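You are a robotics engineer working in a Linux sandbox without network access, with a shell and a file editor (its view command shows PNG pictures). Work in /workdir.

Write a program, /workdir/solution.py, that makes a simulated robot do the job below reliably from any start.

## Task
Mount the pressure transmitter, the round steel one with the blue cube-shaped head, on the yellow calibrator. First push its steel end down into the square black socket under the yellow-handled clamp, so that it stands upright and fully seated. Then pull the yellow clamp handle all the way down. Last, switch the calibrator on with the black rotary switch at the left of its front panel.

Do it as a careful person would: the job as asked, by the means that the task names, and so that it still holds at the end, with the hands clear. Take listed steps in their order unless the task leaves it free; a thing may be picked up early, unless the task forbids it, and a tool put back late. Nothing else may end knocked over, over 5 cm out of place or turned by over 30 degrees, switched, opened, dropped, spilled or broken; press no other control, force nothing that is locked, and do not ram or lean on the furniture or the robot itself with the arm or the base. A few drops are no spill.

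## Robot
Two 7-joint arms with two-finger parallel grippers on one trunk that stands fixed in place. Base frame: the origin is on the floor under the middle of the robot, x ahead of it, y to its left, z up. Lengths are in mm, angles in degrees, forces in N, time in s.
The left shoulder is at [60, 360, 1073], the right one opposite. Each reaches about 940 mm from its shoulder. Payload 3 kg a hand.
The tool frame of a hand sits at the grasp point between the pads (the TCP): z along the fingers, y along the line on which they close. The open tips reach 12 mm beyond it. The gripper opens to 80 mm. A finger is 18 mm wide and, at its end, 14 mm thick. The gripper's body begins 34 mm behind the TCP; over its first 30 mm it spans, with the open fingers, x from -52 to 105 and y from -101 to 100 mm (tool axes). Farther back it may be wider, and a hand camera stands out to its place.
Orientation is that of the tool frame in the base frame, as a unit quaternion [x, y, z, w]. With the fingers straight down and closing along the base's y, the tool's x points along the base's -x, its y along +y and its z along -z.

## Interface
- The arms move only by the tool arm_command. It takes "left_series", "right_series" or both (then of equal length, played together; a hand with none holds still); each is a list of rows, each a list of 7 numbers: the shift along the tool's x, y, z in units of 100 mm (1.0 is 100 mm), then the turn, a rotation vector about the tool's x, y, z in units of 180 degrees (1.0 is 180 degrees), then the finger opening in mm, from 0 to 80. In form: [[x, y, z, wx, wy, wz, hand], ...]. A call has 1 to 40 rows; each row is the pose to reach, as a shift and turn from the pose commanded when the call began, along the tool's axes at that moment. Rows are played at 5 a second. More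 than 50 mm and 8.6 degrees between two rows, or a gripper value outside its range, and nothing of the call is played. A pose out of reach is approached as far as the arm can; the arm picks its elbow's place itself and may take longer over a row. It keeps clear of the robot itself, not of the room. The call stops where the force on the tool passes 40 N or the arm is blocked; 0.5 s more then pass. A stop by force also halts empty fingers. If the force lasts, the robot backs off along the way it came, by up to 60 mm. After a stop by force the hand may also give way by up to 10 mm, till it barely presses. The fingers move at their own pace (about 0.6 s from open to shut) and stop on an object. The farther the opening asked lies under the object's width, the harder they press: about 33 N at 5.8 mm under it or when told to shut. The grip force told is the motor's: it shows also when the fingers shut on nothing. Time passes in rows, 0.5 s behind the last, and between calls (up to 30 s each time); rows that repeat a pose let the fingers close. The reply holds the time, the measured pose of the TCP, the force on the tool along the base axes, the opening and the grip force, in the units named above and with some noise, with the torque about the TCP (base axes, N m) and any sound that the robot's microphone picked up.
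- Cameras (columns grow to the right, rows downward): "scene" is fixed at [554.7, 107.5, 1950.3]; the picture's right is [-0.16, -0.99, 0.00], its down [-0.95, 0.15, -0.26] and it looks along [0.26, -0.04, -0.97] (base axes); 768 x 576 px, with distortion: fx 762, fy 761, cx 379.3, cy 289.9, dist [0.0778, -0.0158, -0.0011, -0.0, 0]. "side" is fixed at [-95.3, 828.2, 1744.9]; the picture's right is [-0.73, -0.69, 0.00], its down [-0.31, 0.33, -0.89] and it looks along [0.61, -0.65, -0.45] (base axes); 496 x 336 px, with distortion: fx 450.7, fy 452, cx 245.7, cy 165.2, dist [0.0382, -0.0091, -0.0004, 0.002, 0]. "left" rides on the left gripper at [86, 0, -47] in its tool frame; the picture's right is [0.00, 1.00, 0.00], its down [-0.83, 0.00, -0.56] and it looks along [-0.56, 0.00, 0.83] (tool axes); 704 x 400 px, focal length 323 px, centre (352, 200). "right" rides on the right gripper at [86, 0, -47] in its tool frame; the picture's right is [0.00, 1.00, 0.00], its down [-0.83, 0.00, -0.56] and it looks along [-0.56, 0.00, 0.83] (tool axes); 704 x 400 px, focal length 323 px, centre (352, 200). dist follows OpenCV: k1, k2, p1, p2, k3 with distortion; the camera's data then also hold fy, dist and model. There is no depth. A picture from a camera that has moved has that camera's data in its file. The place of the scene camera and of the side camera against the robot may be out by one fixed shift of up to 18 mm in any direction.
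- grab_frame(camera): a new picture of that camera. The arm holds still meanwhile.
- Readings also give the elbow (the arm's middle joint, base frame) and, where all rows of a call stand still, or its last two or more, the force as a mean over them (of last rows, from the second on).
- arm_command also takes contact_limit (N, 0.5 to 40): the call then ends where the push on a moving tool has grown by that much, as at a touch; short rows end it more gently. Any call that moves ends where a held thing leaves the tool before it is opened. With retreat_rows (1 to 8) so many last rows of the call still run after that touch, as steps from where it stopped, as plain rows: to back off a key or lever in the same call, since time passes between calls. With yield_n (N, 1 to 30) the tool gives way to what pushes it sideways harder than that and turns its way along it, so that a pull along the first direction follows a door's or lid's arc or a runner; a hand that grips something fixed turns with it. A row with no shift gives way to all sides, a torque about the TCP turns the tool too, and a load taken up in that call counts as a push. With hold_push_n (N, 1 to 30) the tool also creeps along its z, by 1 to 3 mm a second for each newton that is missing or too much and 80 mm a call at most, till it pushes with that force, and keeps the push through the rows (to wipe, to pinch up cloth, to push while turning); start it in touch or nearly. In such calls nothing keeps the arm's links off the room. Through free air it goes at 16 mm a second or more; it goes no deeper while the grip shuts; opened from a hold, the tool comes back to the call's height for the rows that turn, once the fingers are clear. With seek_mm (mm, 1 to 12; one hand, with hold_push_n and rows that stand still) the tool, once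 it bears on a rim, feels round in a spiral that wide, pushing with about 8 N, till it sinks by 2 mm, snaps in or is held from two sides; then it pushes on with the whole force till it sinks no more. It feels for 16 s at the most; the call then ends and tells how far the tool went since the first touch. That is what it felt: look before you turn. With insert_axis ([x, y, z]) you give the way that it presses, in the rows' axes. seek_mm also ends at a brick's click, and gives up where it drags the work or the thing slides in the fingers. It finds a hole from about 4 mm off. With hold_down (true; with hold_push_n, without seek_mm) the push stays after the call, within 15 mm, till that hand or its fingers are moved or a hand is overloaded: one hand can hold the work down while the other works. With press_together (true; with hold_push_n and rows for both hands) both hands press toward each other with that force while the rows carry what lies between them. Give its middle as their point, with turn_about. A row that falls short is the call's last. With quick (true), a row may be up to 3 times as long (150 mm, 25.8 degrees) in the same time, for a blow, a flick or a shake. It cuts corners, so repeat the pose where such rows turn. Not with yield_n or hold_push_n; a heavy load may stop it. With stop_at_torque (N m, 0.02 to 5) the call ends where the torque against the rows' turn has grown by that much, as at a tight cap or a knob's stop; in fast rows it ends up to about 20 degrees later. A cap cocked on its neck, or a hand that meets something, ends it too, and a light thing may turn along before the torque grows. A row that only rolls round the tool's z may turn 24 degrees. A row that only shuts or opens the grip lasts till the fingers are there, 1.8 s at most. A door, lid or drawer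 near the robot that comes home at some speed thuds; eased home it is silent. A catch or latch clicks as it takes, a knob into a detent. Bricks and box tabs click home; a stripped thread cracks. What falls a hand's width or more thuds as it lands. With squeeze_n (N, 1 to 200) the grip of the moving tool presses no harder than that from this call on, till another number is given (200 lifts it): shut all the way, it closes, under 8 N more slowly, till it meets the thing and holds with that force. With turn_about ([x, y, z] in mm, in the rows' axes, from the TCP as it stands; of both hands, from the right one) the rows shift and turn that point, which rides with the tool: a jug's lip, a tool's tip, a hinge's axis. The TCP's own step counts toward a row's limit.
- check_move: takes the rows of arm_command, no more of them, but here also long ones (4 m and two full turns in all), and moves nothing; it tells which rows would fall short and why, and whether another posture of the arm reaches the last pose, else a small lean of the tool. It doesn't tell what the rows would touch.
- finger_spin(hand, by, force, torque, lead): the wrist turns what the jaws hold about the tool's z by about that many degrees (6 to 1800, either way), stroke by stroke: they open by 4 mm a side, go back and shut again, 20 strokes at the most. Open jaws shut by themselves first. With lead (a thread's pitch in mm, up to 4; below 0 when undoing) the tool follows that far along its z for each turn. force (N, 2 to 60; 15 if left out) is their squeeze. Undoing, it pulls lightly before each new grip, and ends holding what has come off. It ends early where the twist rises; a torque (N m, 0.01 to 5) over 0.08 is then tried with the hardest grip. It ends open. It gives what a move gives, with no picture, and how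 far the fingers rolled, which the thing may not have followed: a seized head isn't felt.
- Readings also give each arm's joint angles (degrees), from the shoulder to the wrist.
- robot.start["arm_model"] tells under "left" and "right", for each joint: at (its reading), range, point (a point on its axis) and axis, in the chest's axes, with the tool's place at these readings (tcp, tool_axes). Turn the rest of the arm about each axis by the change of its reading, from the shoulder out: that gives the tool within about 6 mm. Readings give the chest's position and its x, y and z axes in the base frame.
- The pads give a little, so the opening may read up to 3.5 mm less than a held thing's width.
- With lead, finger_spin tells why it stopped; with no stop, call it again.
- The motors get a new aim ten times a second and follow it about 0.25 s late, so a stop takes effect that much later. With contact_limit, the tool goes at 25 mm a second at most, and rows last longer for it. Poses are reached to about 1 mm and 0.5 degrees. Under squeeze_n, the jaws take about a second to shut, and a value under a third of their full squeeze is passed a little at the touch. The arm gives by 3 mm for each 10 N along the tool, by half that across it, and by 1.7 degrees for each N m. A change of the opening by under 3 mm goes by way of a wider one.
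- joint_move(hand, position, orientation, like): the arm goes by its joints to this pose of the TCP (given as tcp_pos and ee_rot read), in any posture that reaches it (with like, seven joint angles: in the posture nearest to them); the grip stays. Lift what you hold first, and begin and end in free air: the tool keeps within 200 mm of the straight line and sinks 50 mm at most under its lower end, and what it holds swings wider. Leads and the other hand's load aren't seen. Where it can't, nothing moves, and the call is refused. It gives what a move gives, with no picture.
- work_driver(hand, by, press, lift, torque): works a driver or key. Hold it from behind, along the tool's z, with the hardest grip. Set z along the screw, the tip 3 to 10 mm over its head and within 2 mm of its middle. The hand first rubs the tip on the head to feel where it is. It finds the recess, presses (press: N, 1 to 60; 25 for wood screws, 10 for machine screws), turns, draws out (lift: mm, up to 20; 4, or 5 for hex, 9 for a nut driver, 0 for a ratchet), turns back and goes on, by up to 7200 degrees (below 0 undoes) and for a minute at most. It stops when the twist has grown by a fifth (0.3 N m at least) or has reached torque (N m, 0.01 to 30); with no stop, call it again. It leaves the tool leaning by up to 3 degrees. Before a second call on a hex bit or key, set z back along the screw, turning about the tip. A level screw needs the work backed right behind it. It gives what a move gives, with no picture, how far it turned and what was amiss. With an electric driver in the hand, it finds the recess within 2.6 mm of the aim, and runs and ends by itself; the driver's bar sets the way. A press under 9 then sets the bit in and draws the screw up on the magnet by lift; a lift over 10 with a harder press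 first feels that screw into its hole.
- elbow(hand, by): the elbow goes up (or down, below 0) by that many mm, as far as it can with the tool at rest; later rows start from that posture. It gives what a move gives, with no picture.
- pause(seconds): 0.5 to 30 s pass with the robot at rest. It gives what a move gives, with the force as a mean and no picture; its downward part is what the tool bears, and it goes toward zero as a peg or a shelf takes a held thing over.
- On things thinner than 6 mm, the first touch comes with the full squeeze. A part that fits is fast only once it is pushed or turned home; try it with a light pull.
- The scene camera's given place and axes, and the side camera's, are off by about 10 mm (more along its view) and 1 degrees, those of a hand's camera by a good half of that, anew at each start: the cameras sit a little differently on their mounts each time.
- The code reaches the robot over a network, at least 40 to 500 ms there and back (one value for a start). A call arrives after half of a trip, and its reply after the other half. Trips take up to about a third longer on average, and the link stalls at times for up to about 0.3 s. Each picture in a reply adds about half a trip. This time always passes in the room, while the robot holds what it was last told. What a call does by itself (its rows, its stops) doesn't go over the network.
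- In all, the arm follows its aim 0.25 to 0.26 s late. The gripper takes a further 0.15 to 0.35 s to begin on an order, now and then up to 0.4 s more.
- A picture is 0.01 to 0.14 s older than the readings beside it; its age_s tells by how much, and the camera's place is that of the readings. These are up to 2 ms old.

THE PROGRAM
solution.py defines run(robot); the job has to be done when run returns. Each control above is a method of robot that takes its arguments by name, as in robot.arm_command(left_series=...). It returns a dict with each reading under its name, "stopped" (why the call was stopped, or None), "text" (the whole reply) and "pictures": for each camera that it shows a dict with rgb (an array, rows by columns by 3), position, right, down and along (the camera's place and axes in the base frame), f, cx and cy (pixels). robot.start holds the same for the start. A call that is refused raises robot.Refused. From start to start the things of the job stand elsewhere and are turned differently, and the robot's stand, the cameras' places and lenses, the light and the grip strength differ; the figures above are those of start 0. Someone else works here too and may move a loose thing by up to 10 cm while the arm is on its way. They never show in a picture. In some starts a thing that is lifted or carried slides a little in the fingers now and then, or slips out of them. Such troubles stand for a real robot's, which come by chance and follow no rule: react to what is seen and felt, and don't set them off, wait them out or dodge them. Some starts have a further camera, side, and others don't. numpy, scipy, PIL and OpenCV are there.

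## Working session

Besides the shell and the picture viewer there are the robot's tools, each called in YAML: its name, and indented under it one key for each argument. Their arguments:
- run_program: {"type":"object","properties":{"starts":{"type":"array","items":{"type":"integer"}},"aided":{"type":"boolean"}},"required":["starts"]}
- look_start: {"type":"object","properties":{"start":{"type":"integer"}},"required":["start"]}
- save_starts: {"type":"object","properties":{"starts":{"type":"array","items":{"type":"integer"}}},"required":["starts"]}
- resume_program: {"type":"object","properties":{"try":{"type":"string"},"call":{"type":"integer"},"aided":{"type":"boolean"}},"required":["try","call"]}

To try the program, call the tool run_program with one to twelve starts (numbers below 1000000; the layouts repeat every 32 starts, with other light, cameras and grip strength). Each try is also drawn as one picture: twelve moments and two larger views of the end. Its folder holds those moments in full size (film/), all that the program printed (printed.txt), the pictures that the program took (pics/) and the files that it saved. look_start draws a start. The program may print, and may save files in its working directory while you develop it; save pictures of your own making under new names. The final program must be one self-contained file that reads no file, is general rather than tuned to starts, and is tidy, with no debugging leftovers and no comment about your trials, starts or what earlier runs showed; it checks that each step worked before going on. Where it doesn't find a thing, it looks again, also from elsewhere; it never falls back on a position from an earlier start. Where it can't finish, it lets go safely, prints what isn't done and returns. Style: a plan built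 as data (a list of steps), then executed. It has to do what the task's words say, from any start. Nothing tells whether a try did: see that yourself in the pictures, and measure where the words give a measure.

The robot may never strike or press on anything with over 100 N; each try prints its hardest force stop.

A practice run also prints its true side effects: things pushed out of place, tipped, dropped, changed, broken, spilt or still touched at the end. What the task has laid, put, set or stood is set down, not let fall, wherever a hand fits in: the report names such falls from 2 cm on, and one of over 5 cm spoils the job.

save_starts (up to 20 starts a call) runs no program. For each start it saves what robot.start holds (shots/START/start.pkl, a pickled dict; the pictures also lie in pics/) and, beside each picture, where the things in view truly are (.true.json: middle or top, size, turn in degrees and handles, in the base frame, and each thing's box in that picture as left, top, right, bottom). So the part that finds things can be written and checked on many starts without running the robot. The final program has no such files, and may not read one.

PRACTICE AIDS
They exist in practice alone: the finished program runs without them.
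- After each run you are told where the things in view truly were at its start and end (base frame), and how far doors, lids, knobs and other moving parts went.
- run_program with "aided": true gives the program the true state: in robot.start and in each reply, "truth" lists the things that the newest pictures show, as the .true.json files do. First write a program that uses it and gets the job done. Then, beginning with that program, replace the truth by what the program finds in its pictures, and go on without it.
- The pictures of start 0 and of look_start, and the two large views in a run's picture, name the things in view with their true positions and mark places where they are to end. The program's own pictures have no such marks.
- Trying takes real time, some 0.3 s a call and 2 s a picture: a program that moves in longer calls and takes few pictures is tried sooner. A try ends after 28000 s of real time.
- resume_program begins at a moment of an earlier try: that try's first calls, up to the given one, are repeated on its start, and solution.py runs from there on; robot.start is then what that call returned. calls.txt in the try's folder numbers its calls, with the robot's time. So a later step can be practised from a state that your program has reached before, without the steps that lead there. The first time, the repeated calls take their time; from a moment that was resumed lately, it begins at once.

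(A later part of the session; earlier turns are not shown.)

View /workdir/work/m0.png

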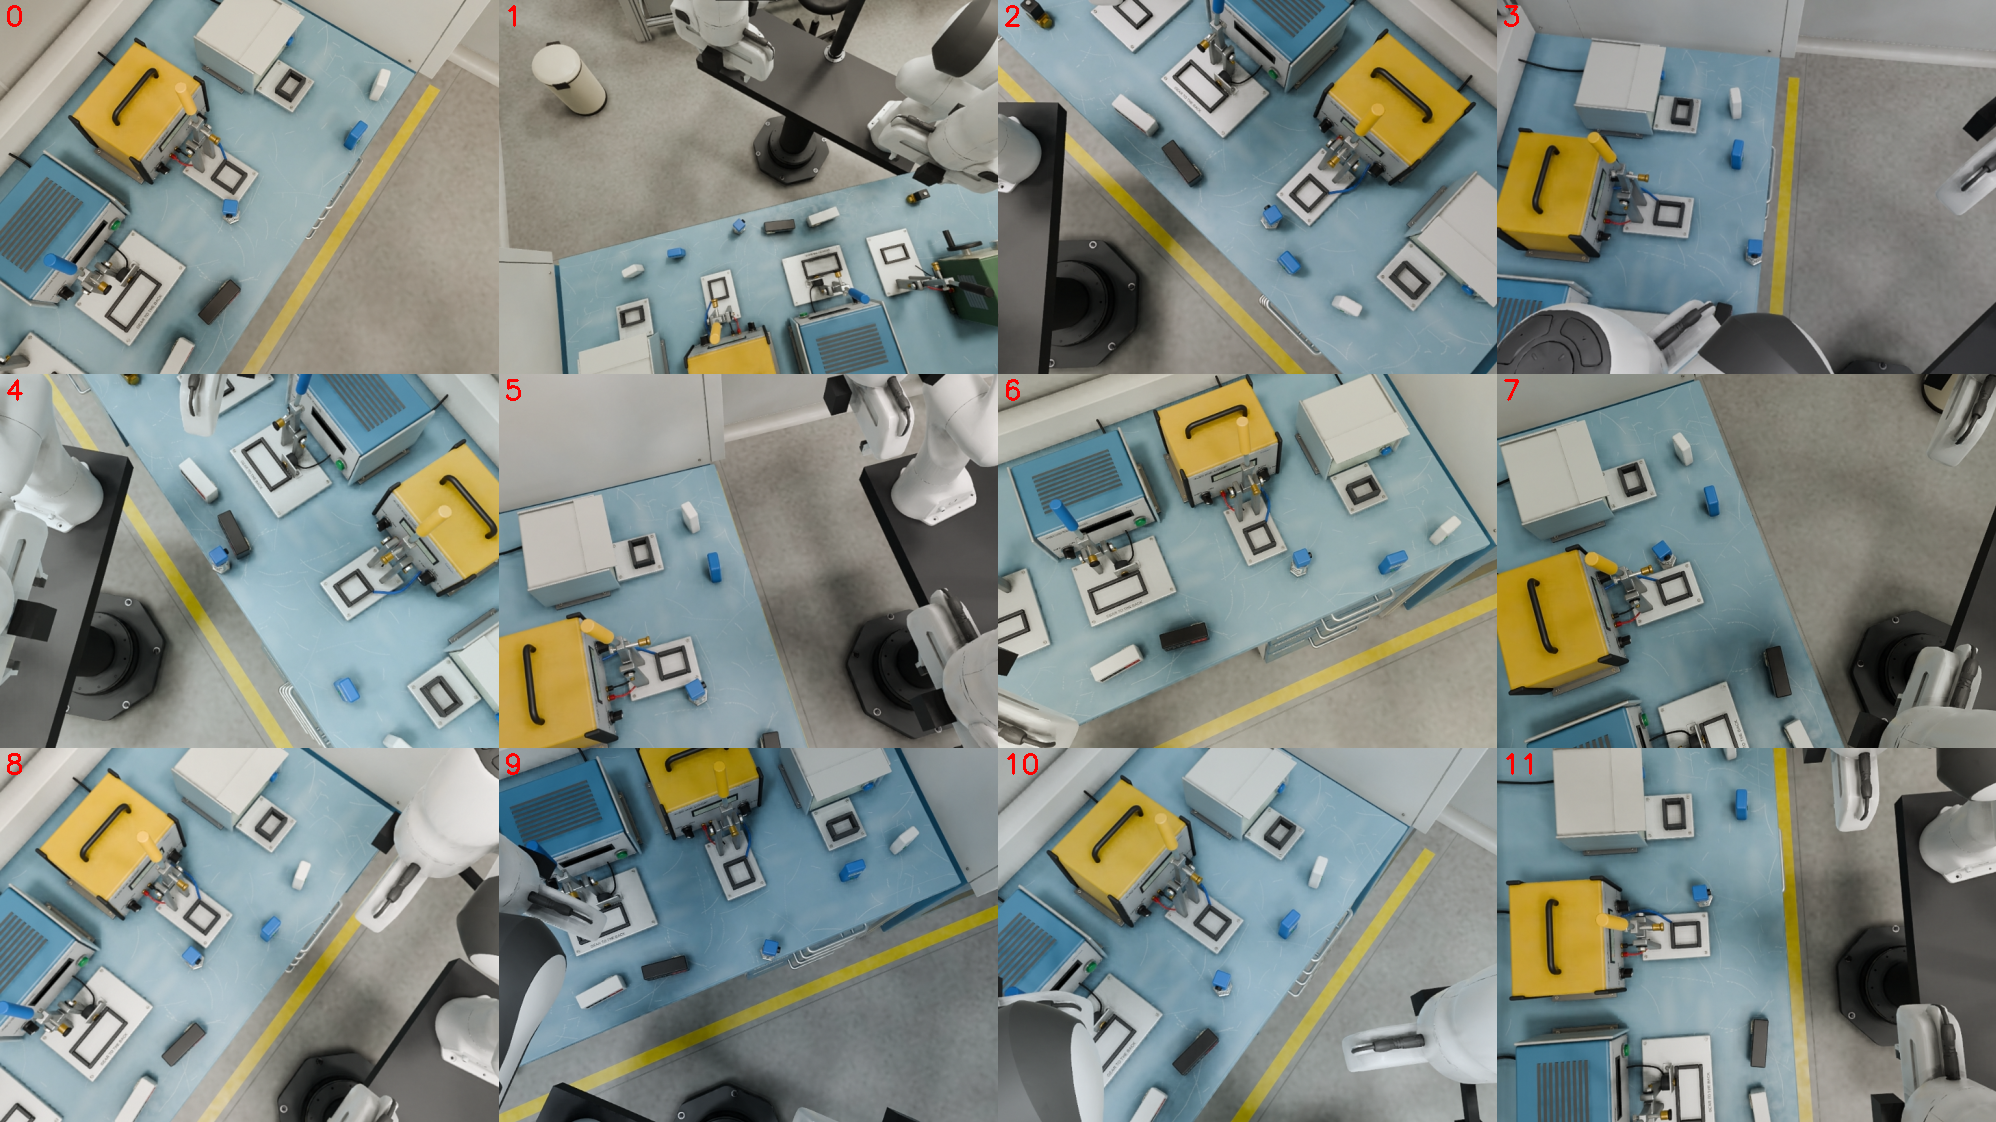

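View /workdir/work/m1.png

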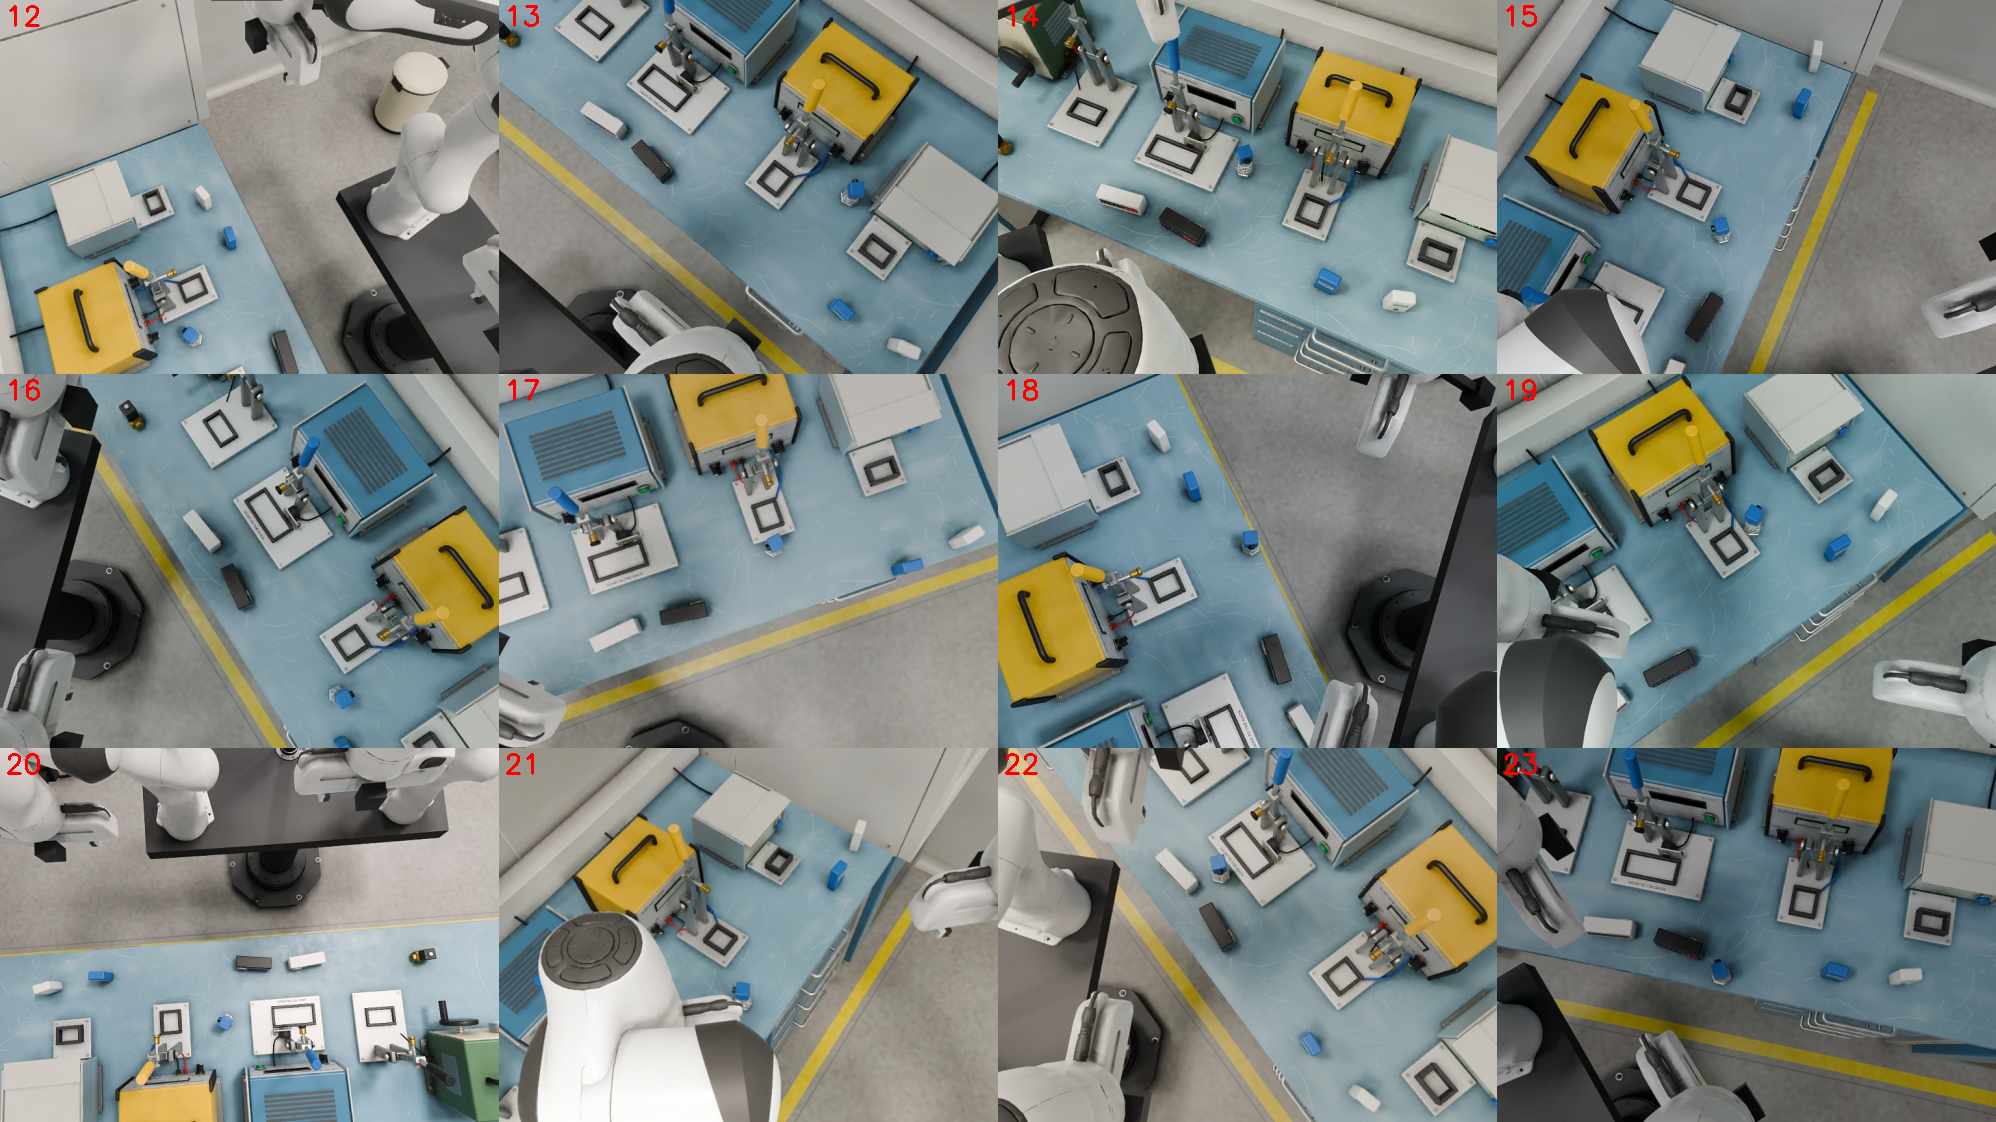

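View /workdir/work/m2.png

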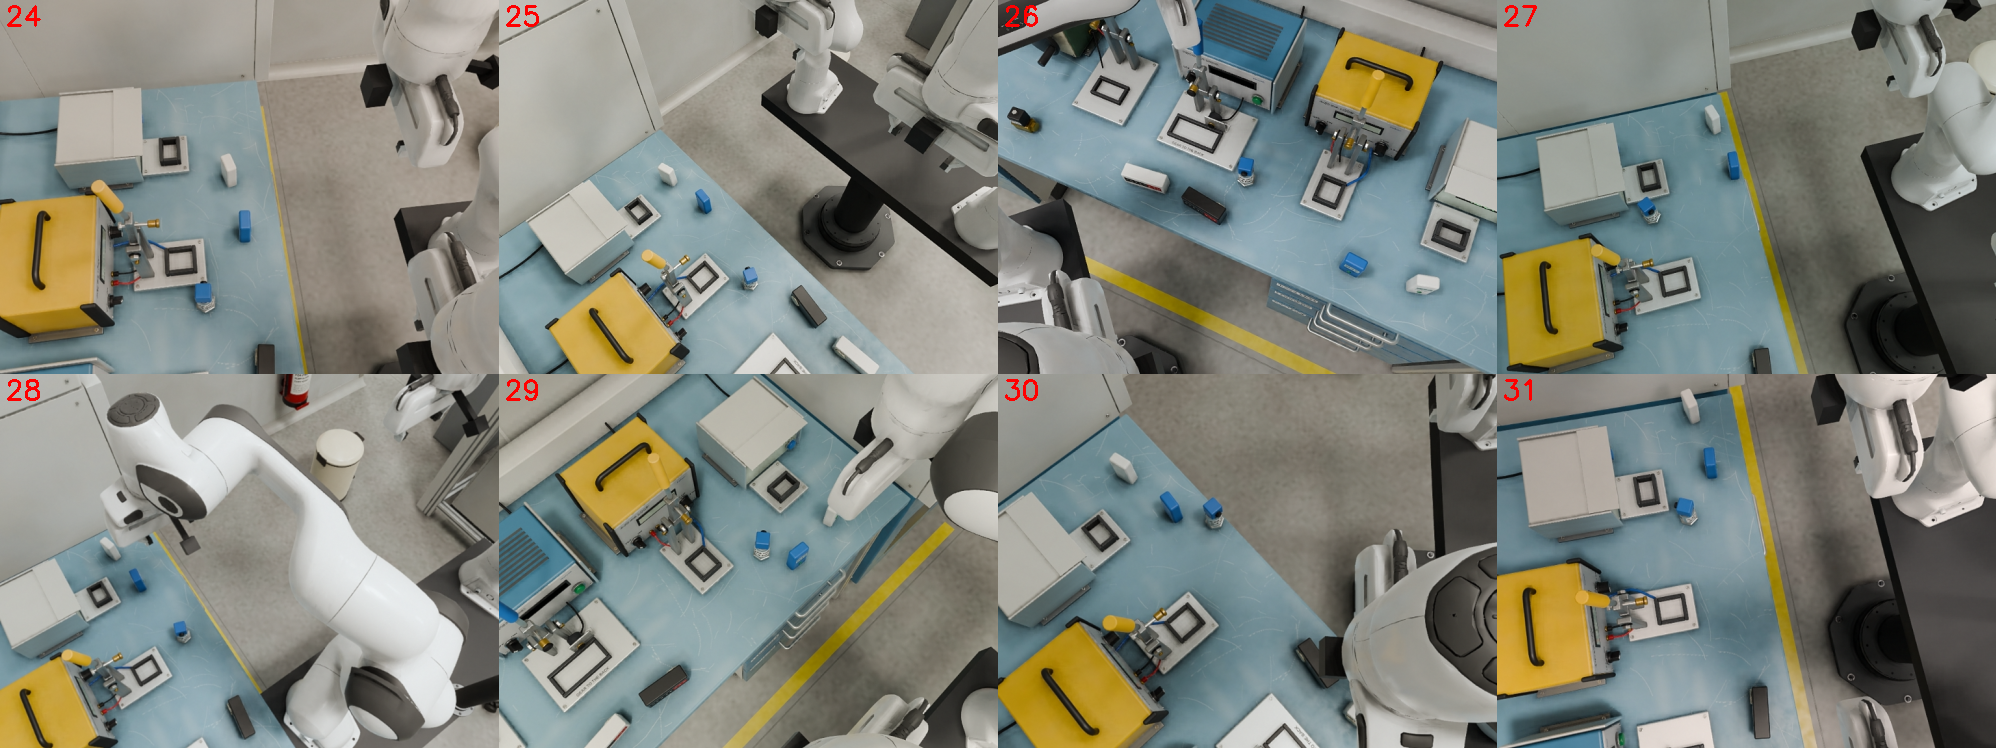

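```bash
cd /workdir && cat > lib.py <<'E'
import numpy as np, pickle
from scipy.spatial.transform import Rotation as Rot
Z=np.array([0,0,1.])
def unit(v): v=np.asarray(v,float); return v/np.linalg.norm(v)
def rot(axis,deg): return Rot.from_rotvec(unit(axis)*np.radians(deg)).as_matrix()
def pose(R,p):
    T=np.eye(4);T[:3,:3]=R;T[:3,3]=p;return T
class Kin:
    def __init__(s,start,hand):
        m=start['arm_model'][hand]
        s.at=np.array(m['at']);s.rng=np.array(m['range'])
        C=np.array(start['chest axes']).T;c=np.array(start['chest position'])
        s.pt=np.array(m['point'])@C.T+c;s.ax=np.array([unit(a) for a in m['axis']])@C.T
        s.T0=pose(Rot.from_matrix(C@np.array(m['tool_axes']).T).as_matrix(),C@np.array(m['tcp'])+c)
    def fk(s,q):
        R=np.eye(3);t=np.zeros(3);P=[];A=[]
        for i in range(7):
            P.append(R@s.pt[i]+t);A.append(R@s.ax[i])
            a=np.radians(q[i]-s.at[i]);k=s.ax[i]
            K=np.array([[0,-k[2],k[1]],[k[2],0,-k[0]],[-k[1],k[0],0]])
            Ri=np.eye(3)+np.sin(a)*K+(1-np.cos(a))*K@K
            t=t+R@(s.pt[i]-Ri@s.pt[i]);R=R@Ri
        return pose(R,t)@s.T0,np.array(P),np.array(A)
    def ik(s,T,q,it=60,margin=2):
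        q=np.array(q,float);lo=s.rng[:,0]+margin;hi=s.rng[:,1]-margin
        for _ in range(it):
            F,P,A=s.fk(q)
            e=np.r_[T[:3,3]-F[:3,3],300*Rot.from_matrix(T[:3,:3]@F[:3,:3].T).as_rotvec()]
            if np.linalg.norm(e)<0.3: return q,True
            J=np.vstack([np.cross(A,F[:3,3]-P).T,300*A.T])
            free=np.ones(7,bool)
            for _ in range(3):
                Jf=J*free
                dq=np.degrees(Jf.T@np.linalg.solve(Jf@Jf.T+100*np.eye(6),e))
                bad=((q<=lo)&(dq<0))|((q>=hi)&(dq>0))
                if not bad.any(): break
                free&=~bad
            dq*=min(1,15/max(np.abs(dq).max(),1e-9))
            q=np.clip(q+dq,lo,hi)
        return q,False
class Hand:
    def __init__(s,robot,name):
        s.r=robot;s.n=name;s.last=robot.start;s.cmd=s.meas();s.grip=80.
    def meas(s):
        return pose(Rot.from_quat(s.last[s.n+'_ee_rot']).as_matrix(),s.last[s.n+'_tcp_pos'])
    def rows(s,poses,grip):
        out=[]
        for T in poses:
            D=np.linalg.inv(s.cmd)@T
            out.append([*(D[:3,3]/100),*(Rot.from_matrix(D[:3,:3]).as_rotvec()/np.pi),float(grip)])
        return [[float(x) for x in r] for r in out]
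    def play(s,poses,grip=None,**kw):
        if grip is not None: s.grip=grip
        for i in range(0,len(poses),40):
            ch=poses[i:i+40]
            s.last=s.r.arm_command(**{s.n+'_series':s.rows(ch,s.grip)},**kw)
            if s.last['stopped']:
                s.cmd=s.meas();print('STOP',s.last['stopped']);return False
            s.cmd=ch[-1]
        return True
    def line(s,A,B,mm=40,deg=8):
        rv=Rot.from_matrix(A[:3,:3].T@B[:3,:3]).as_rotvec();d=B[:3,3]-A[:3,3]
        n=max(1,int(np.ceil(max(np.linalg.norm(d)/mm,np.degrees(np.linalg.norm(rv))/deg))))
        return [pose(A[:3,:3]@Rot.from_rotvec(rv*k/n).as_matrix(),A[:3,3]+d*k/n) for k in range(1,n+1)]
    def go(s,*Ts,mm=40,deg=8,grip=None,**kw):
        P=[];A=s.cmd
        for T in Ts: P+=s.line(A,T,mm,deg);A=T
        ok=s.play(P,grip,**kw)
        M=s.meas();e=M[:3,3]-Ts[-1][:3,3]
        print(s.n,'t',s.last['time'],'err',e.round(1),round(np.degrees(Rot.from_matrix(M[:3,:3].T@Ts[-1][:3,:3]).magnitude()),2),'q',s.last[s.n+'_joint angles'],'F',s.last[s.n+'_ft_force'],'w',s.last[s.n+'_gripper_width'])
        return ok
def tool(yaw,pitch,p,roll=0):
    """fingers down, pitched forward by pitch toward heading yaw"""
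    R=rot(Z,yaw)@rot([0,1,0],-pitch)@np.diag([-1.,1,-1])@rot(Z,roll)
    return pose(R,p)
CAM_P=np.array([86,0,-47.]);CAM_A=np.array([-0.5617,0,0.8273])
def lookat(target,yaw,elev,dist):
    """tool pose whose camera looks at target, heading yaw, looking down by elev"""
    pitch=(90-elev)-34.18
    T=tool(yaw,pitch,[0,0,0]);R=T[:3,:3]
    T[:3,3]=np.asarray(target)-dist*R@CAM_A-R@CAM_P
    return T
def truth(r):
    t=r['truth']
    if isinstance(t,dict): t=t['things']
    return {x['name']:x for x in t}
E
cat > solution.py <<'E'
import sys; sys.path.insert(0,'/workdir')
import numpy as np, pickle, os
from lib import *
def run(robot):
    print(os.getcwd(), [m for m in dir(robot) if not m.startswith('_')])
    T=truth(robot.start)
    port=np.array(T['transmitter port']['top']);yaw=T['transmitter port']['yaw']+90
    tr=np.array(T['pressure transmitter']['centre'])
    u=rot(Z,yaw)[:,0];v=rot(Z,yaw)[:,1]
    h=Hand(robot,'right')
    log=[]
    def snap():
        r=robot.grab_frame(camera=h.n);log.append(r)
    views=[lookat(port+50*Z,yaw,60,400),lookat(port+30*u+60*Z,yaw,35,330),lookat(port,yaw,45,250),lookat(port+40*u+100*Z,yaw+50,30,330),
       lookat(tr,yaw+20,45,220),lookat(tr,yaw-30,60,250)]
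    for V in views:
        up=h.cmd.copy();up[2,3]=max(up[2,3],1150)
        V2=V.copy();V2[2,3]=max(V[2,3],1150)
        print('view',V[:3,3].round())
        h.go(up,V2,V);print(h.last['text'], list(h.last['pictures']));snap()
    robot.grab_frame(camera='side');robot.grab_frame(camera='scene')
    pickle.dump(log,open('log.pkl','wb'))
E
python3 - <<'E'
from lib import *
np.set_printoptions(suppress=True,precision=1)
port=np.array([700,-170,862.]);yaw=0;u=np.array([1,0,0]);tr=np.array([630,-368,898])
for V in [lookat(port+50*Z,yaw,60,400),lookat(port+30*u+60*Z,yaw,35,330),lookat(port,yaw,45,250),lookat(port+40*u+100*Z,yaw+50,30,330),
       lookat(tr,yaw+20,45,220),lookat(tr,yaw-30,60,250)]: print(V[:3,3],V[:3,2])
E
```

```text
[ 582.4 -170.  1205.3] [-0.1  0.  -1. ]
[ 556.8 -170.  1097.9] [ 0.4  0.  -0.9]
[ 616.5 -170.  1008.8] [ 0.2  0.  -1. ]
[ 619.2 -313.9 1122.2] [ 0.3  0.3 -0.9]
[ 571.5 -389.3 1023.6] [ 0.2  0.1 -1. ]
[ 593.1 -346.7 1061.4] [-0.1  0.  -1. ]
```

run_program:
  starts: [31]
  aided: true

```text
start 31: the program ran to its end; ended at 18 s after 14 calls; force stops 0; side effects: none; picture: runs/003_start31/film.png
truly, at the start (base frame, mm): pressure transmitter middle [630.0, -368.0, 898.0], turned 65.0 degrees; transmitter port top [700.0, -170.0, 862.0], turned -90.0 degrees; transmitter clamp middle [770.0, -170.0, 1100.0], turned to 85.0 degrees (shut 0.0, open 85.0); loop calibrator power switch middle [829.0, -95.0, 895.0], turned to -0.0 degrees (shut 0.0, open 70.0); register clamp head middle [743.0, 170.0, 1020.0], slid to -0.0 (shut 0.0, open 9.0); register clamp middle [780.0, 170.0, 1050.0], turned to 85.0 degrees (shut 0.0, open 85.0)
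truly, at the end (base frame, mm): pressure transmitter middle [630.0, -368.0, 898.0], turned 65.0 degrees; transmitter port top [700.0, -170.0, 862.0], turned -90.0 degrees; transmitter clamp middle [770.0, -170.0, 1100.0], turned to 85.0 degrees (shut 0.0, open 85.0); loop calibrator power switch middle [829.0, -95.0, 895.0], turned to -0.0 degrees (shut 0.0, open 70.0); data logger middle [560.0, -470.0, 890.0], turned -95.0 degrees; transmitter clamp head middle [736.0, -170.0, 1070.0], slid to -0.0 (shut 0.0, open 9.0); loop pressure dial middle [827.0, -238.0, 900.0], turned to -0.0 degrees (shut 0.0, open 180.0); logger read button middle [774.0, -530.0, 890.0], slid to -0.0 (shut 0.0, open 4.0); data logger middle [580.0, -610.0, 890.0], turned -75.0 degrees; gas card drawer middle [715.0, -350.0, 708.0], slid to 0.0 (shut 0.0, open 420.0); register clamp head middle [743.0, 170.0, 1020.0], slid to -0.0 (shut 0.0, open 9.0); register clamp middle [780.0, 170.0, 1050.0], turned to 85.0 degrees (shut 0.0, open 85.0)
truly, parts that move: transmitter clamp turns from 0 (shut) to 85 (open) degrees: 85 at the start, 85 to 85 on the way, 85 at the end; loop calibrator power switch turns from 0 (shut) to 70 (open) degrees: -0 at the start, -0 to -0 on the way, -0 at the end; register clamp head slides from 0 (shut) to 9 (open) mm: -0 at the start, -0 to -0 on the way, -0 at the end; register clamp turns from 0 (shut) to 85 (open) degrees: 85 at the start, 85 to 85 on the way, 85 at the end; transmitter clamp head slides from 0 (shut) to 9 (open) mm: -0 at the start, -0 to -0 on the way, -0 at the end; loop pressure dial turns from 0 (shut) to 180 (open) degrees: -0 at the start, -0 to -0 on the way, -0 at the end; register run button slides from 0 (shut) to 4 (open)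 mm: -0 at the start, -0 to -0 on the way, -0 at the end; register drive spindle slides from -1 (shut) to 17 (open) mm: 0 at the start, 0 to 0 on the way, 0 at the end
, 0.0, 0.3]
left_ft_torque: [-0.01, 0.04, 0.05]
left_gripper_width: 79.9
left_finger_force: 0.0
left_joint angles: [23.4, -9.1, 6.0, 86.1, 1.0, 102.9, 29.6]
left_elbow: [85.2, 341.0, 1397.5]
right_tcp_pos: [617.7, -313.6, 1119.9]
right_ee_rot: [-0.411, 0.884, 0.097, 0.202]
right_ft_force: [0.9, 0.1, -0.6]
right_ft_torque: [0.0, -0.01, 0.01]
right_gripper_width: 80.2
right_finger_force: 0.1
right_joint angles: [5.1, -7.7, -4.5, 125.7, 26.0, 47.8, -64.7]
right_elbow: [99.2, -363.0, 1396.8]
right joints allow a turn about the tool's z of: [180.0, -140.0]
chest position: [0.2, 0.0, 1072.9]
chest axes: [[1.0, -0.0001, -0.0001], [0.0001, 1.0, 0.0], [0.0001, 0.0, 1.0]] []
view [ 572. -389. 1024.]
right t 13.4 err [-0.5  0.3 -0.3] 0.19 q [-2.5, -7.0, -1.7, 137.2, 6.8, 40.2, -29.0] F [0.7, -0.3, 0.1] w 80.2
time: 13.4
left_tcp_pos: [469.8, 119.3, 1357.3]
left_ee_rot: [0.0, 1.0, 0.0, 0.0]
left_ft_force: [0.2, 0.5, -0.3]
left_ft_torque: [0.02, 0.0, -0.01]
left_gripper_width: 79.9
left_finger_force: 0.1
left_joint angles: [23.4, -9.1, 6.0, 86.1, 1.0, 102.9, 29.6]
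left_elbow: [85.2, 341.0, 1397.5]
right_tcp_pos: [571.0, -389.0, 1023.3]
right_ee_rot: [-0.173, 0.98, 0.018, 0.093]
right_ft_force: [0.7, -0.3, 0.1]
right_ft_torque: [-0.06, 0.01, -0.01]
right_gripper_width: 80.2
right_finger_force: 0.1
right_joint angles: [-2.5, -7.0, -1.7, 137.2, 6.8, 40.2, -29.0]
right_elbow: [106.0, -364.7, 1398.4]
right joints allow a turn about the tool's z of: [150.0, -180.0]
chest position: [-0.1, 0.0, 1072.9]
chest axes: [[1.0, 0.0, 0.0002], [0.0, 1.0, -0.0001], [-0.0002, 0.0001, 1.0]] []
view [ 593. -347. 1061.]
right t 17.0 err [-1.5  0.9 -0.8] 0.28 q [-4.2, 0.0, 5.0, 119.3, 2.6, 64.5, 29.7] F [-0.3, 0.5, 0.8] w 80.2
time: 17.0
left_tcp_pos: [469.9, 119.2, 1357.3]
left_ee_rot: [0.0, 1.0, 0.0, 0.0]
left_ft_force: [-0.5, 0.3, 0.2]
left_ft_torque: [-0.03, -0.02, -0.02]
left_gripper_width: 79.9
left_finger_force: 0.0
left_joint angles: [23.4, -9.1, 6.0, 86.1, 1.0, 102.9, 29.6]
left_elbow: [85.2, 341.0, 1397.5]
right_tcp_pos: [591.6, -345.8, 1060.6]
right_ee_rot: [0.259, 0.965, 0.011, -0.037]
right_ft_force: [-0.3, 0.5, 0.8]
right_ft_torque: [-0.03, -0.01, -0.03]
right_gripper_width: 80.2
right_finger_force: 0.1
right_joint angles: [-4.2, 0.0, 5.0, 119.3, 2.6, 64.5, 29.7]
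right_elbow: [145.2, -357.3, 1389.4]
right joints allow a turn about the tool's z of: [80.0, -230.0]
chest position: [-0.1, 0.1, 1072.9]
chest axes: [[1.0, 0.0, 0.0001], [0.0, 1.0, -0.0001], [-0.0001, 0.0001, 1.0]] []
```

```bash
cd /workdir && ls -R runs/003_start31; cat runs/003_start31/calls.txt; head -5 runs/003_start31/printed.txt; python3 - <<'E'
import cv2,glob,numpy as np
fs=sorted(glob.glob('runs/003_start31/pics/*right.png'))[-6:]
ims=[cv2.resize(cv2.rotate(cv2.imread(f),cv2.ROTATE_180),None,fx=1.4,fy=1.4,interpolation=cv2.INTER_CUBIC) for f in fs]
cv2.imwrite('work/a.png',np.vstack([np.hstack(ims[i:i+2]) for i in (0,2,4)]))
E
```

```text
runs/003_start31:
calls.txt
film
film.png
log.pkl
pics
printed.txt
solution.py

runs/003_start31/film:
00_0s.png
01_0s.png
02_5s.png
03_5s.png
04_11s.png
05_11s.png
06_17s.png
07_17s.png
08_17s.png
09_17s.png
10_18s.png
11_18s.png

runs/003_start31/pics:
000_left.json
000_left.png
000_right.json
000_right.png
000_scene.json
000_scene.png
000_side.json
000_side.png
002_right.json
002_right.png
004_right.json
004_right.png
007_right.json
007_right.png
010_right.json
010_right.png
012_right.json
012_right.png
015_right.json
015_right.png
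016_side.json
016_side.png
017_scene.json
017_scene.png
1 2.8 s arm_command
2 2.9 s grab_frame
3 5.0 s arm_command
4 5.0 s grab_frame
5 7.3 s arm_command
6 7.4 s grab_frame
7 10.6 s arm_command
8 10.7 s grab_frame
9 13.4 s arm_command
10 13.5 s grab_frame
11 17.0 s arm_command
12 17.1 s grab_frame
13 17.3 s grab_frame
14 17.4 s grab_frame
/workdir/runs/003_start31 ['Refused', 'start']
view [ 582. -170. 1205.]
right t 2.8 err [ 1.3 -1.1  1.3] 0.35 q [7.5, 1.8, 12.0, 95.6, 1.0, 86.7, 19.2] F [0.0, 0.4, 0.7] w 80.2
time: 2.8
left_tcp_pos: [470.1, 119.5, 1357.1]
```

View /workdir/work/a.png

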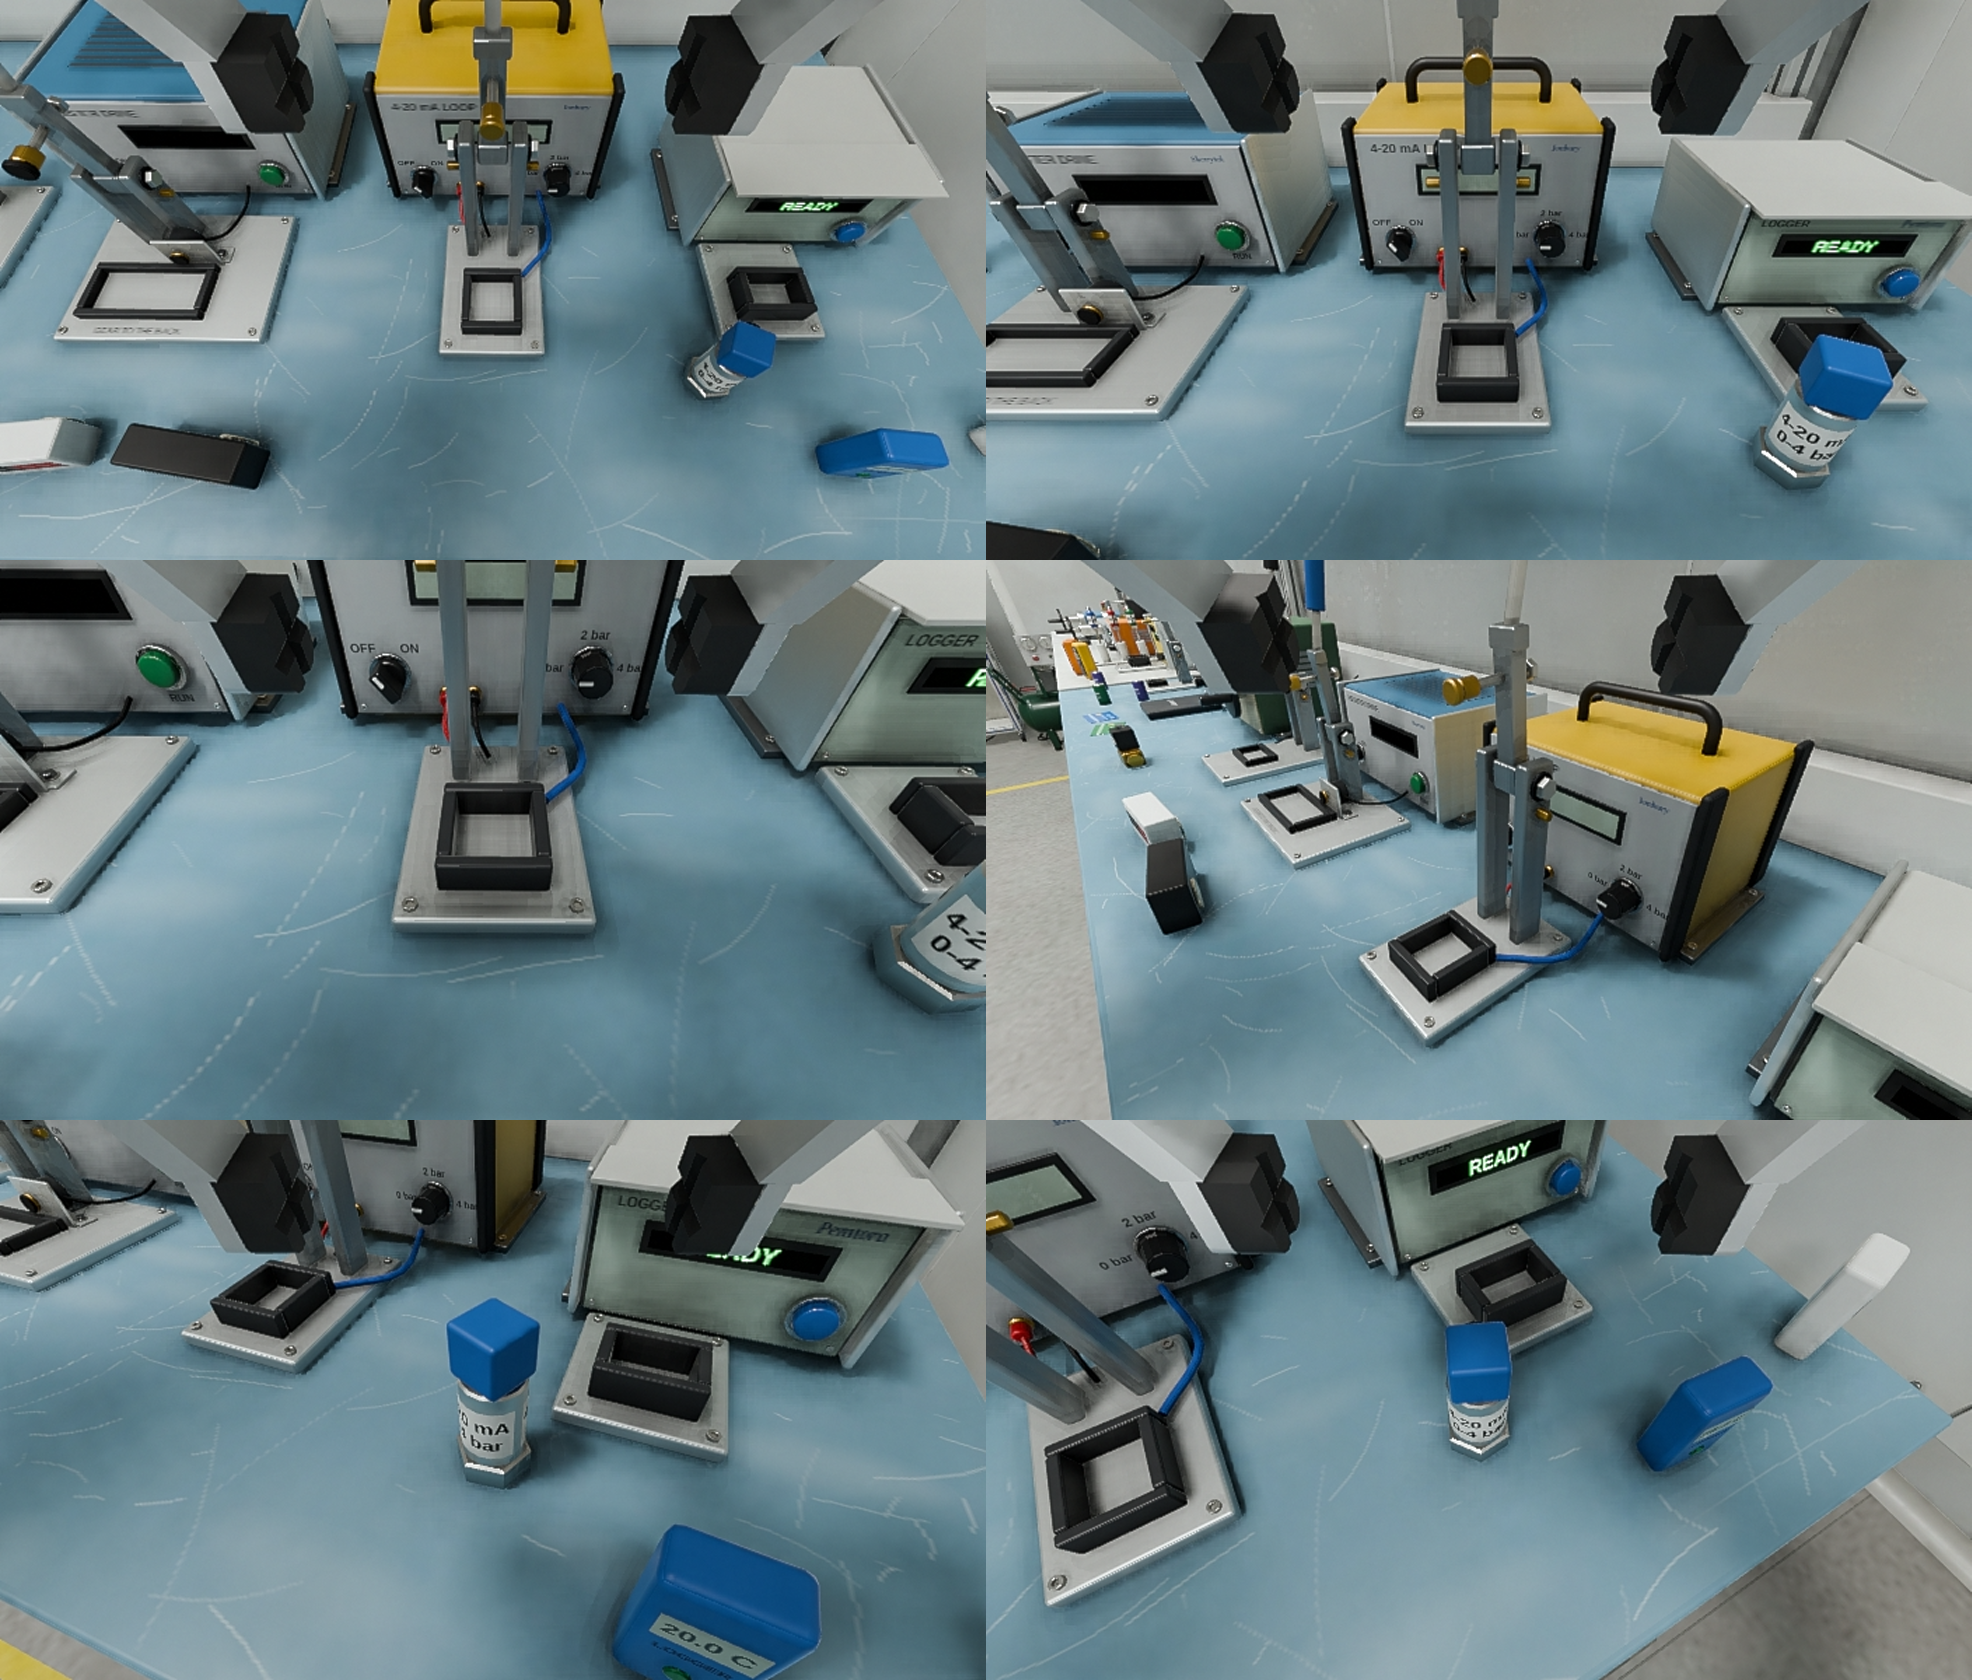

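```bash
cd /workdir && cat > solution.py <<'E'
import sys; sys.path.insert(0,'/workdir')
import numpy as np, pickle, os
from lib import *
def run(robot):
    T=truth(robot.start)
    port=np.array(T['transmitter port']['top']);yaw=T['transmitter port']['yaw']+90
    tr=np.array(T['pressure transmitter']['centre'])
    u=rot(Z,yaw)[:,0];v=rot(Z,yaw)[:,1]
    F=lambda a,b,z: np.r_[(port+a*u+b*v)[:2],z]
    h=Hand(robot,'right');l=Hand(robot,'left')
    l.go(tool(0,0,[400,420,1380]))
    log=[]
    def snap():
        robot.pause(seconds=0.5)
        r=robot.grab_frame(camera=h.n);log.append(r)
    sw=F(130,75,895)
    views=[tool(yaw,0,F(-60,0,1100)),tool(yaw,-25,F(-90,0,1040)),tool(yaw,30,F(-70,0,960)),
       tool(yaw-50,15,F(-20,110,990)),tool(yaw-60,30,F(30,170,960)),tool(yaw-10,30,F(10,130,935)),tool(yaw-80,35,F(10,170,1130)),
       tool(yaw-30,55,F(-80,100,1150)),
       tool(yaw+80,35,F(10,-170,1130)),tool(yaw+60,10,F(-10,-110,1020)),
       tool(yaw-20,-15,tr+[-20,10,130]),tool(yaw-20,30,tr+[-50,20,60]),tool(yaw+30,30,tr+[-45,-30,60]),tool(yaw-70,30,tr+[-20,50,70])]
    for V in views:
        up=h.cmd.copy();up[2,3]=max(up[2,3],1120)
        V2=V.copy();V2[2,3]=max(V[2,3],1120)
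        mid=V2.copy();mid[:3,3]=F(-150,0,1150)
        print('view',V[:3,3].round())
        h.go(up,mid,V2,V);snap()
    pickle.dump(log,open('log.pkl','wb'))
E
```

```text
(no output)
```

run_program:
  starts: [31]
  aided: true

```text
start 31: the program ran to its end; ended at 85 s after 43 calls; force stops 0; side effects: none; picture: runs/004_start31/film.png
truly, at the start (base frame, mm): pressure transmitter middle [630.0, -368.0, 898.0], turned 65.0 degrees; transmitter port top [700.0, -170.0, 862.0], turned -90.0 degrees; transmitter clamp middle [770.0, -170.0, 1100.0], turned to 85.0 degrees (shut 0.0, open 85.0); loop calibrator power switch middle [829.0, -95.0, 895.0], turned to -0.0 degrees (shut 0.0, open 70.0); register clamp head middle [743.0, 170.0, 1020.0], slid to -0.0 (shut 0.0, open 9.0); register clamp middle [780.0, 170.0, 1050.0], turned to 85.0 degrees (shut 0.0, open 85.0)
truly, at the end (base frame, mm): pressure transmitter middle [630.0, -368.0, 898.0], turned 65.0 degrees; transmitter port top [700.0, -170.0, 862.0], turned -90.0 degrees; transmitter clamp middle [770.0, -170.0, 1100.0], turned to 85.0 degrees (shut 0.0, open 85.0); loop calibrator power switch middle [829.0, -95.0, 895.0], turned to -0.0 degrees (shut 0.0, open 70.0); data logger middle [560.0, -470.0, 890.0], turned -95.0 degrees; transmitter clamp head middle [736.0, -170.0, 1070.0], slid to -0.0 (shut 0.0, open 9.0); loop pressure dial middle [827.0, -238.0, 900.0], turned to -0.0 degrees (shut 0.0, open 180.0); logger read button middle [774.0, -530.0, 890.0], slid to -0.0 (shut 0.0, open 4.0); data logger middle [580.0, -610.0, 890.0], turned -75.0 degrees; gas card drawer middle [715.0, -350.0, 708.0], slid to 0.0 (shut 0.0, open 420.0); change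 gear drawer middle [715.0, -350.0, 579.0], slid to 0.0 (shut 0.0, open 420.0); meter register middle [557.0, 70.0, 873.0], turned -98.0 degrees
truly, parts that move: transmitter clamp turns from 0 (shut) to 85 (open) degrees: 85 at the start, 85 to 85 on the way, 85 at the end; loop calibrator power switch turns from 0 (shut) to 70 (open) degrees: -0 at the start, -0 to -0 on the way, -0 at the end; register clamp head slides from 0 (shut) to 9 (open) mm: -0 at the start, -0 to -0 on the way, -0 at the end; register clamp turns from 0 (shut) to 85 (open) degrees: 85 at the start, 85 to 85 on the way, 85 at the end; transmitter clamp head slides from 0 (shut) to 9 (open) mm: -0 at the start, -0 to -0 on the way, -0 at the end; loop pressure dial turns from 0 (shut) to 180 (open) degrees: -0 at the start, -0 to -0 on the way, -0 at the end; register run button slides from 0 (shut) to 4 (open) mm: -0 at the start, -0 to -0 on the way, -0 at the end; register drive spindle slides from -1 (shut) to 17 (open) mm: 0 at the start, 0 to 0 on the way, 0 at the end
left t 2.2 err [-0.3 -0.9 -0.9] 0.26 q [13.2, -30.7, -13.9, 101.2, -7.3, 108.7, -1.2] F [-0.6, -0.4, -0.2] w 79.9
view [ 640. -170. 1100.]
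right t 5.6 err [0.1 1.  3.7] 0.11 q [6.8, 10.0, 12.3, 101.1, -2.2, 69.3, 19.7] F [-0.1, 0.5, -0.3] w 80.2
view [ 610. -170. 1040.]
right t 9.3 err [ 3.1  2.  -1.2] 0.21 q [6.8, 24.1, 11.9, 88.4, 3.1, 92.0, 18.2] F [0.9, 1.3, 0.2] w 80.2
view [ 630. -170.  960.]
right t 14.4 err [ 0.2  0.4 -0.6] 0.16 q [4.7, 11.2, 10.8, 131.0, -47.1, 12.8, 58.8] F [-0.5, -0.4, 0.3] w 80.2
view [680. -60. 990.]
right t 20.3 err [-0.2 -0.8  0.1] 0.15 q [8.7, 29.6, 24.5, 92.7, -30.8, 60.9, 95.6] F [-0.1, 0.5, -0.4] w 80.2
view [730.   0. 960.]
right t 26.5 err [0.9 0.9 0. ] 0.23 q [22.4, 51.3, 22.2, 61.5, -48.2, 79.4, 111.1] F [-0.4, 0.4, 0.7] w 80.2
view [710. -40. 935.]
right t 33.0 err [-3.8 -0.4 -1.4] 0.32 q [11.3, 32.4, 18.4, 101.3, -54.2, 33.2, 77.9] F [-0.2, 0.5, 1.2] w 80.2
view [ 710.    0. 1130.]
right t 41.1 err [-19.9 -19.2  -1.9] 0.3 q [53.8, 59.7, -52.7, 31.7, 9.1, 107.9, 100.1] F [-0.9, 0.0, 0.4] w 80.2
view [ 620.  -70. 1150.]
right t 46.1 err [-23.1 -23.3   0.4] 0.22 q [127.0, 30.0, -100.3, 123.8, -30.6, 36.6, 83.8] F [-0.3, -0.4, -0.4] w 80.2
view [ 710. -340. 1130.]
right t 52.8 err [-22.  -22.1  -2.9] 0.21 q [131.6, -15.3, -136.5, 99.8, 26.4, 68.8, -95.9] F [0.1, 0.4, 0.0] w 80.2
view [ 690. -280. 1020.]
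right t 57.7 err [-22.8 -24.5   1. ] 0.25 q [132.0, -17.8, -125.3, 113.9, -8.2, 50.2, -50.6] F [0.0, 0.3, 0.4] w 80.2
view [ 610. -358. 1028.]
right t 64.0 err [-21.4 -18.4  -0.5] 0.23 q [127.3, -12.0, -127.7, 113.2, -4.4, 73.8, 21.8] F [0.8, 0.0, 0.3] w 80.2
view [ 580. -348.  958.]
right t 69.8 err [-23.8 -21.9   1.1] 0.27 q [106.5, 14.5, -101.5, 153.9, 14.8, 2.3, 13.4] F [0.1, -0.3, 0.2] w 80.2
view [ 585. -398.  958.]
right t 76.3 err [-25.1 -22.7   1.5] 0.3 q [128.7, 3.7, -135.0, 145.2, 59.8, 23.1, -89.3] F [0.0, 0.4, 0.3] w 80.2
view [ 610. -318.  968.]
right t 83.6 err [-23.9 -21.   -1.1] 0.35 q [94.4, 68.7, -89.5, 131.5, 52.4, 52.4, 44.5] F [-0.1, 0.1, 0.2] w 80.2
```

```bash
cd /workdir && cat > grid.py <<'E'
import cv2,glob,numpy as np,sys
def grid(ims,out,cols=2):
    h=max(i.shape[0] for i in ims);w=max(i.shape[1] for i in ims)
    ims=[cv2.copyMakeBorder(i,0,h-i.shape[0],0,w-i.shape[1],cv2.BORDER_CONSTANT) for i in ims]
    while len(ims)%cols: ims.append(ims[0]*0)
    cv2.imwrite(out,np.vstack([np.hstack(ims[i:i+cols]) for i in range(0,len(ims),cols)]))
def load(f,s=1.0):
    im=cv2.imread(f)
    if 'left' in f.split('/')[-1] or 'right' in f.split('/')[-1]: im=cv2.rotate(im,cv2.ROTATE_180)
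    im=cv2.resize(im,None,fx=s,fy=s,interpolation=cv2.INTER_CUBIC if s>1 else cv2.INTER_AREA)
    cv2.putText(im,f.split('/')[-1][:-4],(4,16),0,0.5,(0,0,255),1)
    return im
if __name__=='__main__':
    out,cols,s=sys.argv[1],int(sys.argv[2]),float(sys.argv[3])
    grid([load(f,s) for f in sys.argv[4:]],out,cols)
E
fs=$(ls runs/004_start31/pics/*right.png | tail -14); python3 grid.py work/a.png 3 0.95 $fs; grep -n "^view" -A1 runs/004_start31/printed.txt | head -3
```

```text
2:view [ 640. -170. 1100.]
3-right t 5.6 err [0.1 1.  3.7] 0.11 q [6.8, 10.0, 12.3, 101.1, -2.2, 69.3, 19.7] F [-0.1, 0.5, -0.3] w 80.2
4:view [ 610. -170. 1040.]
```

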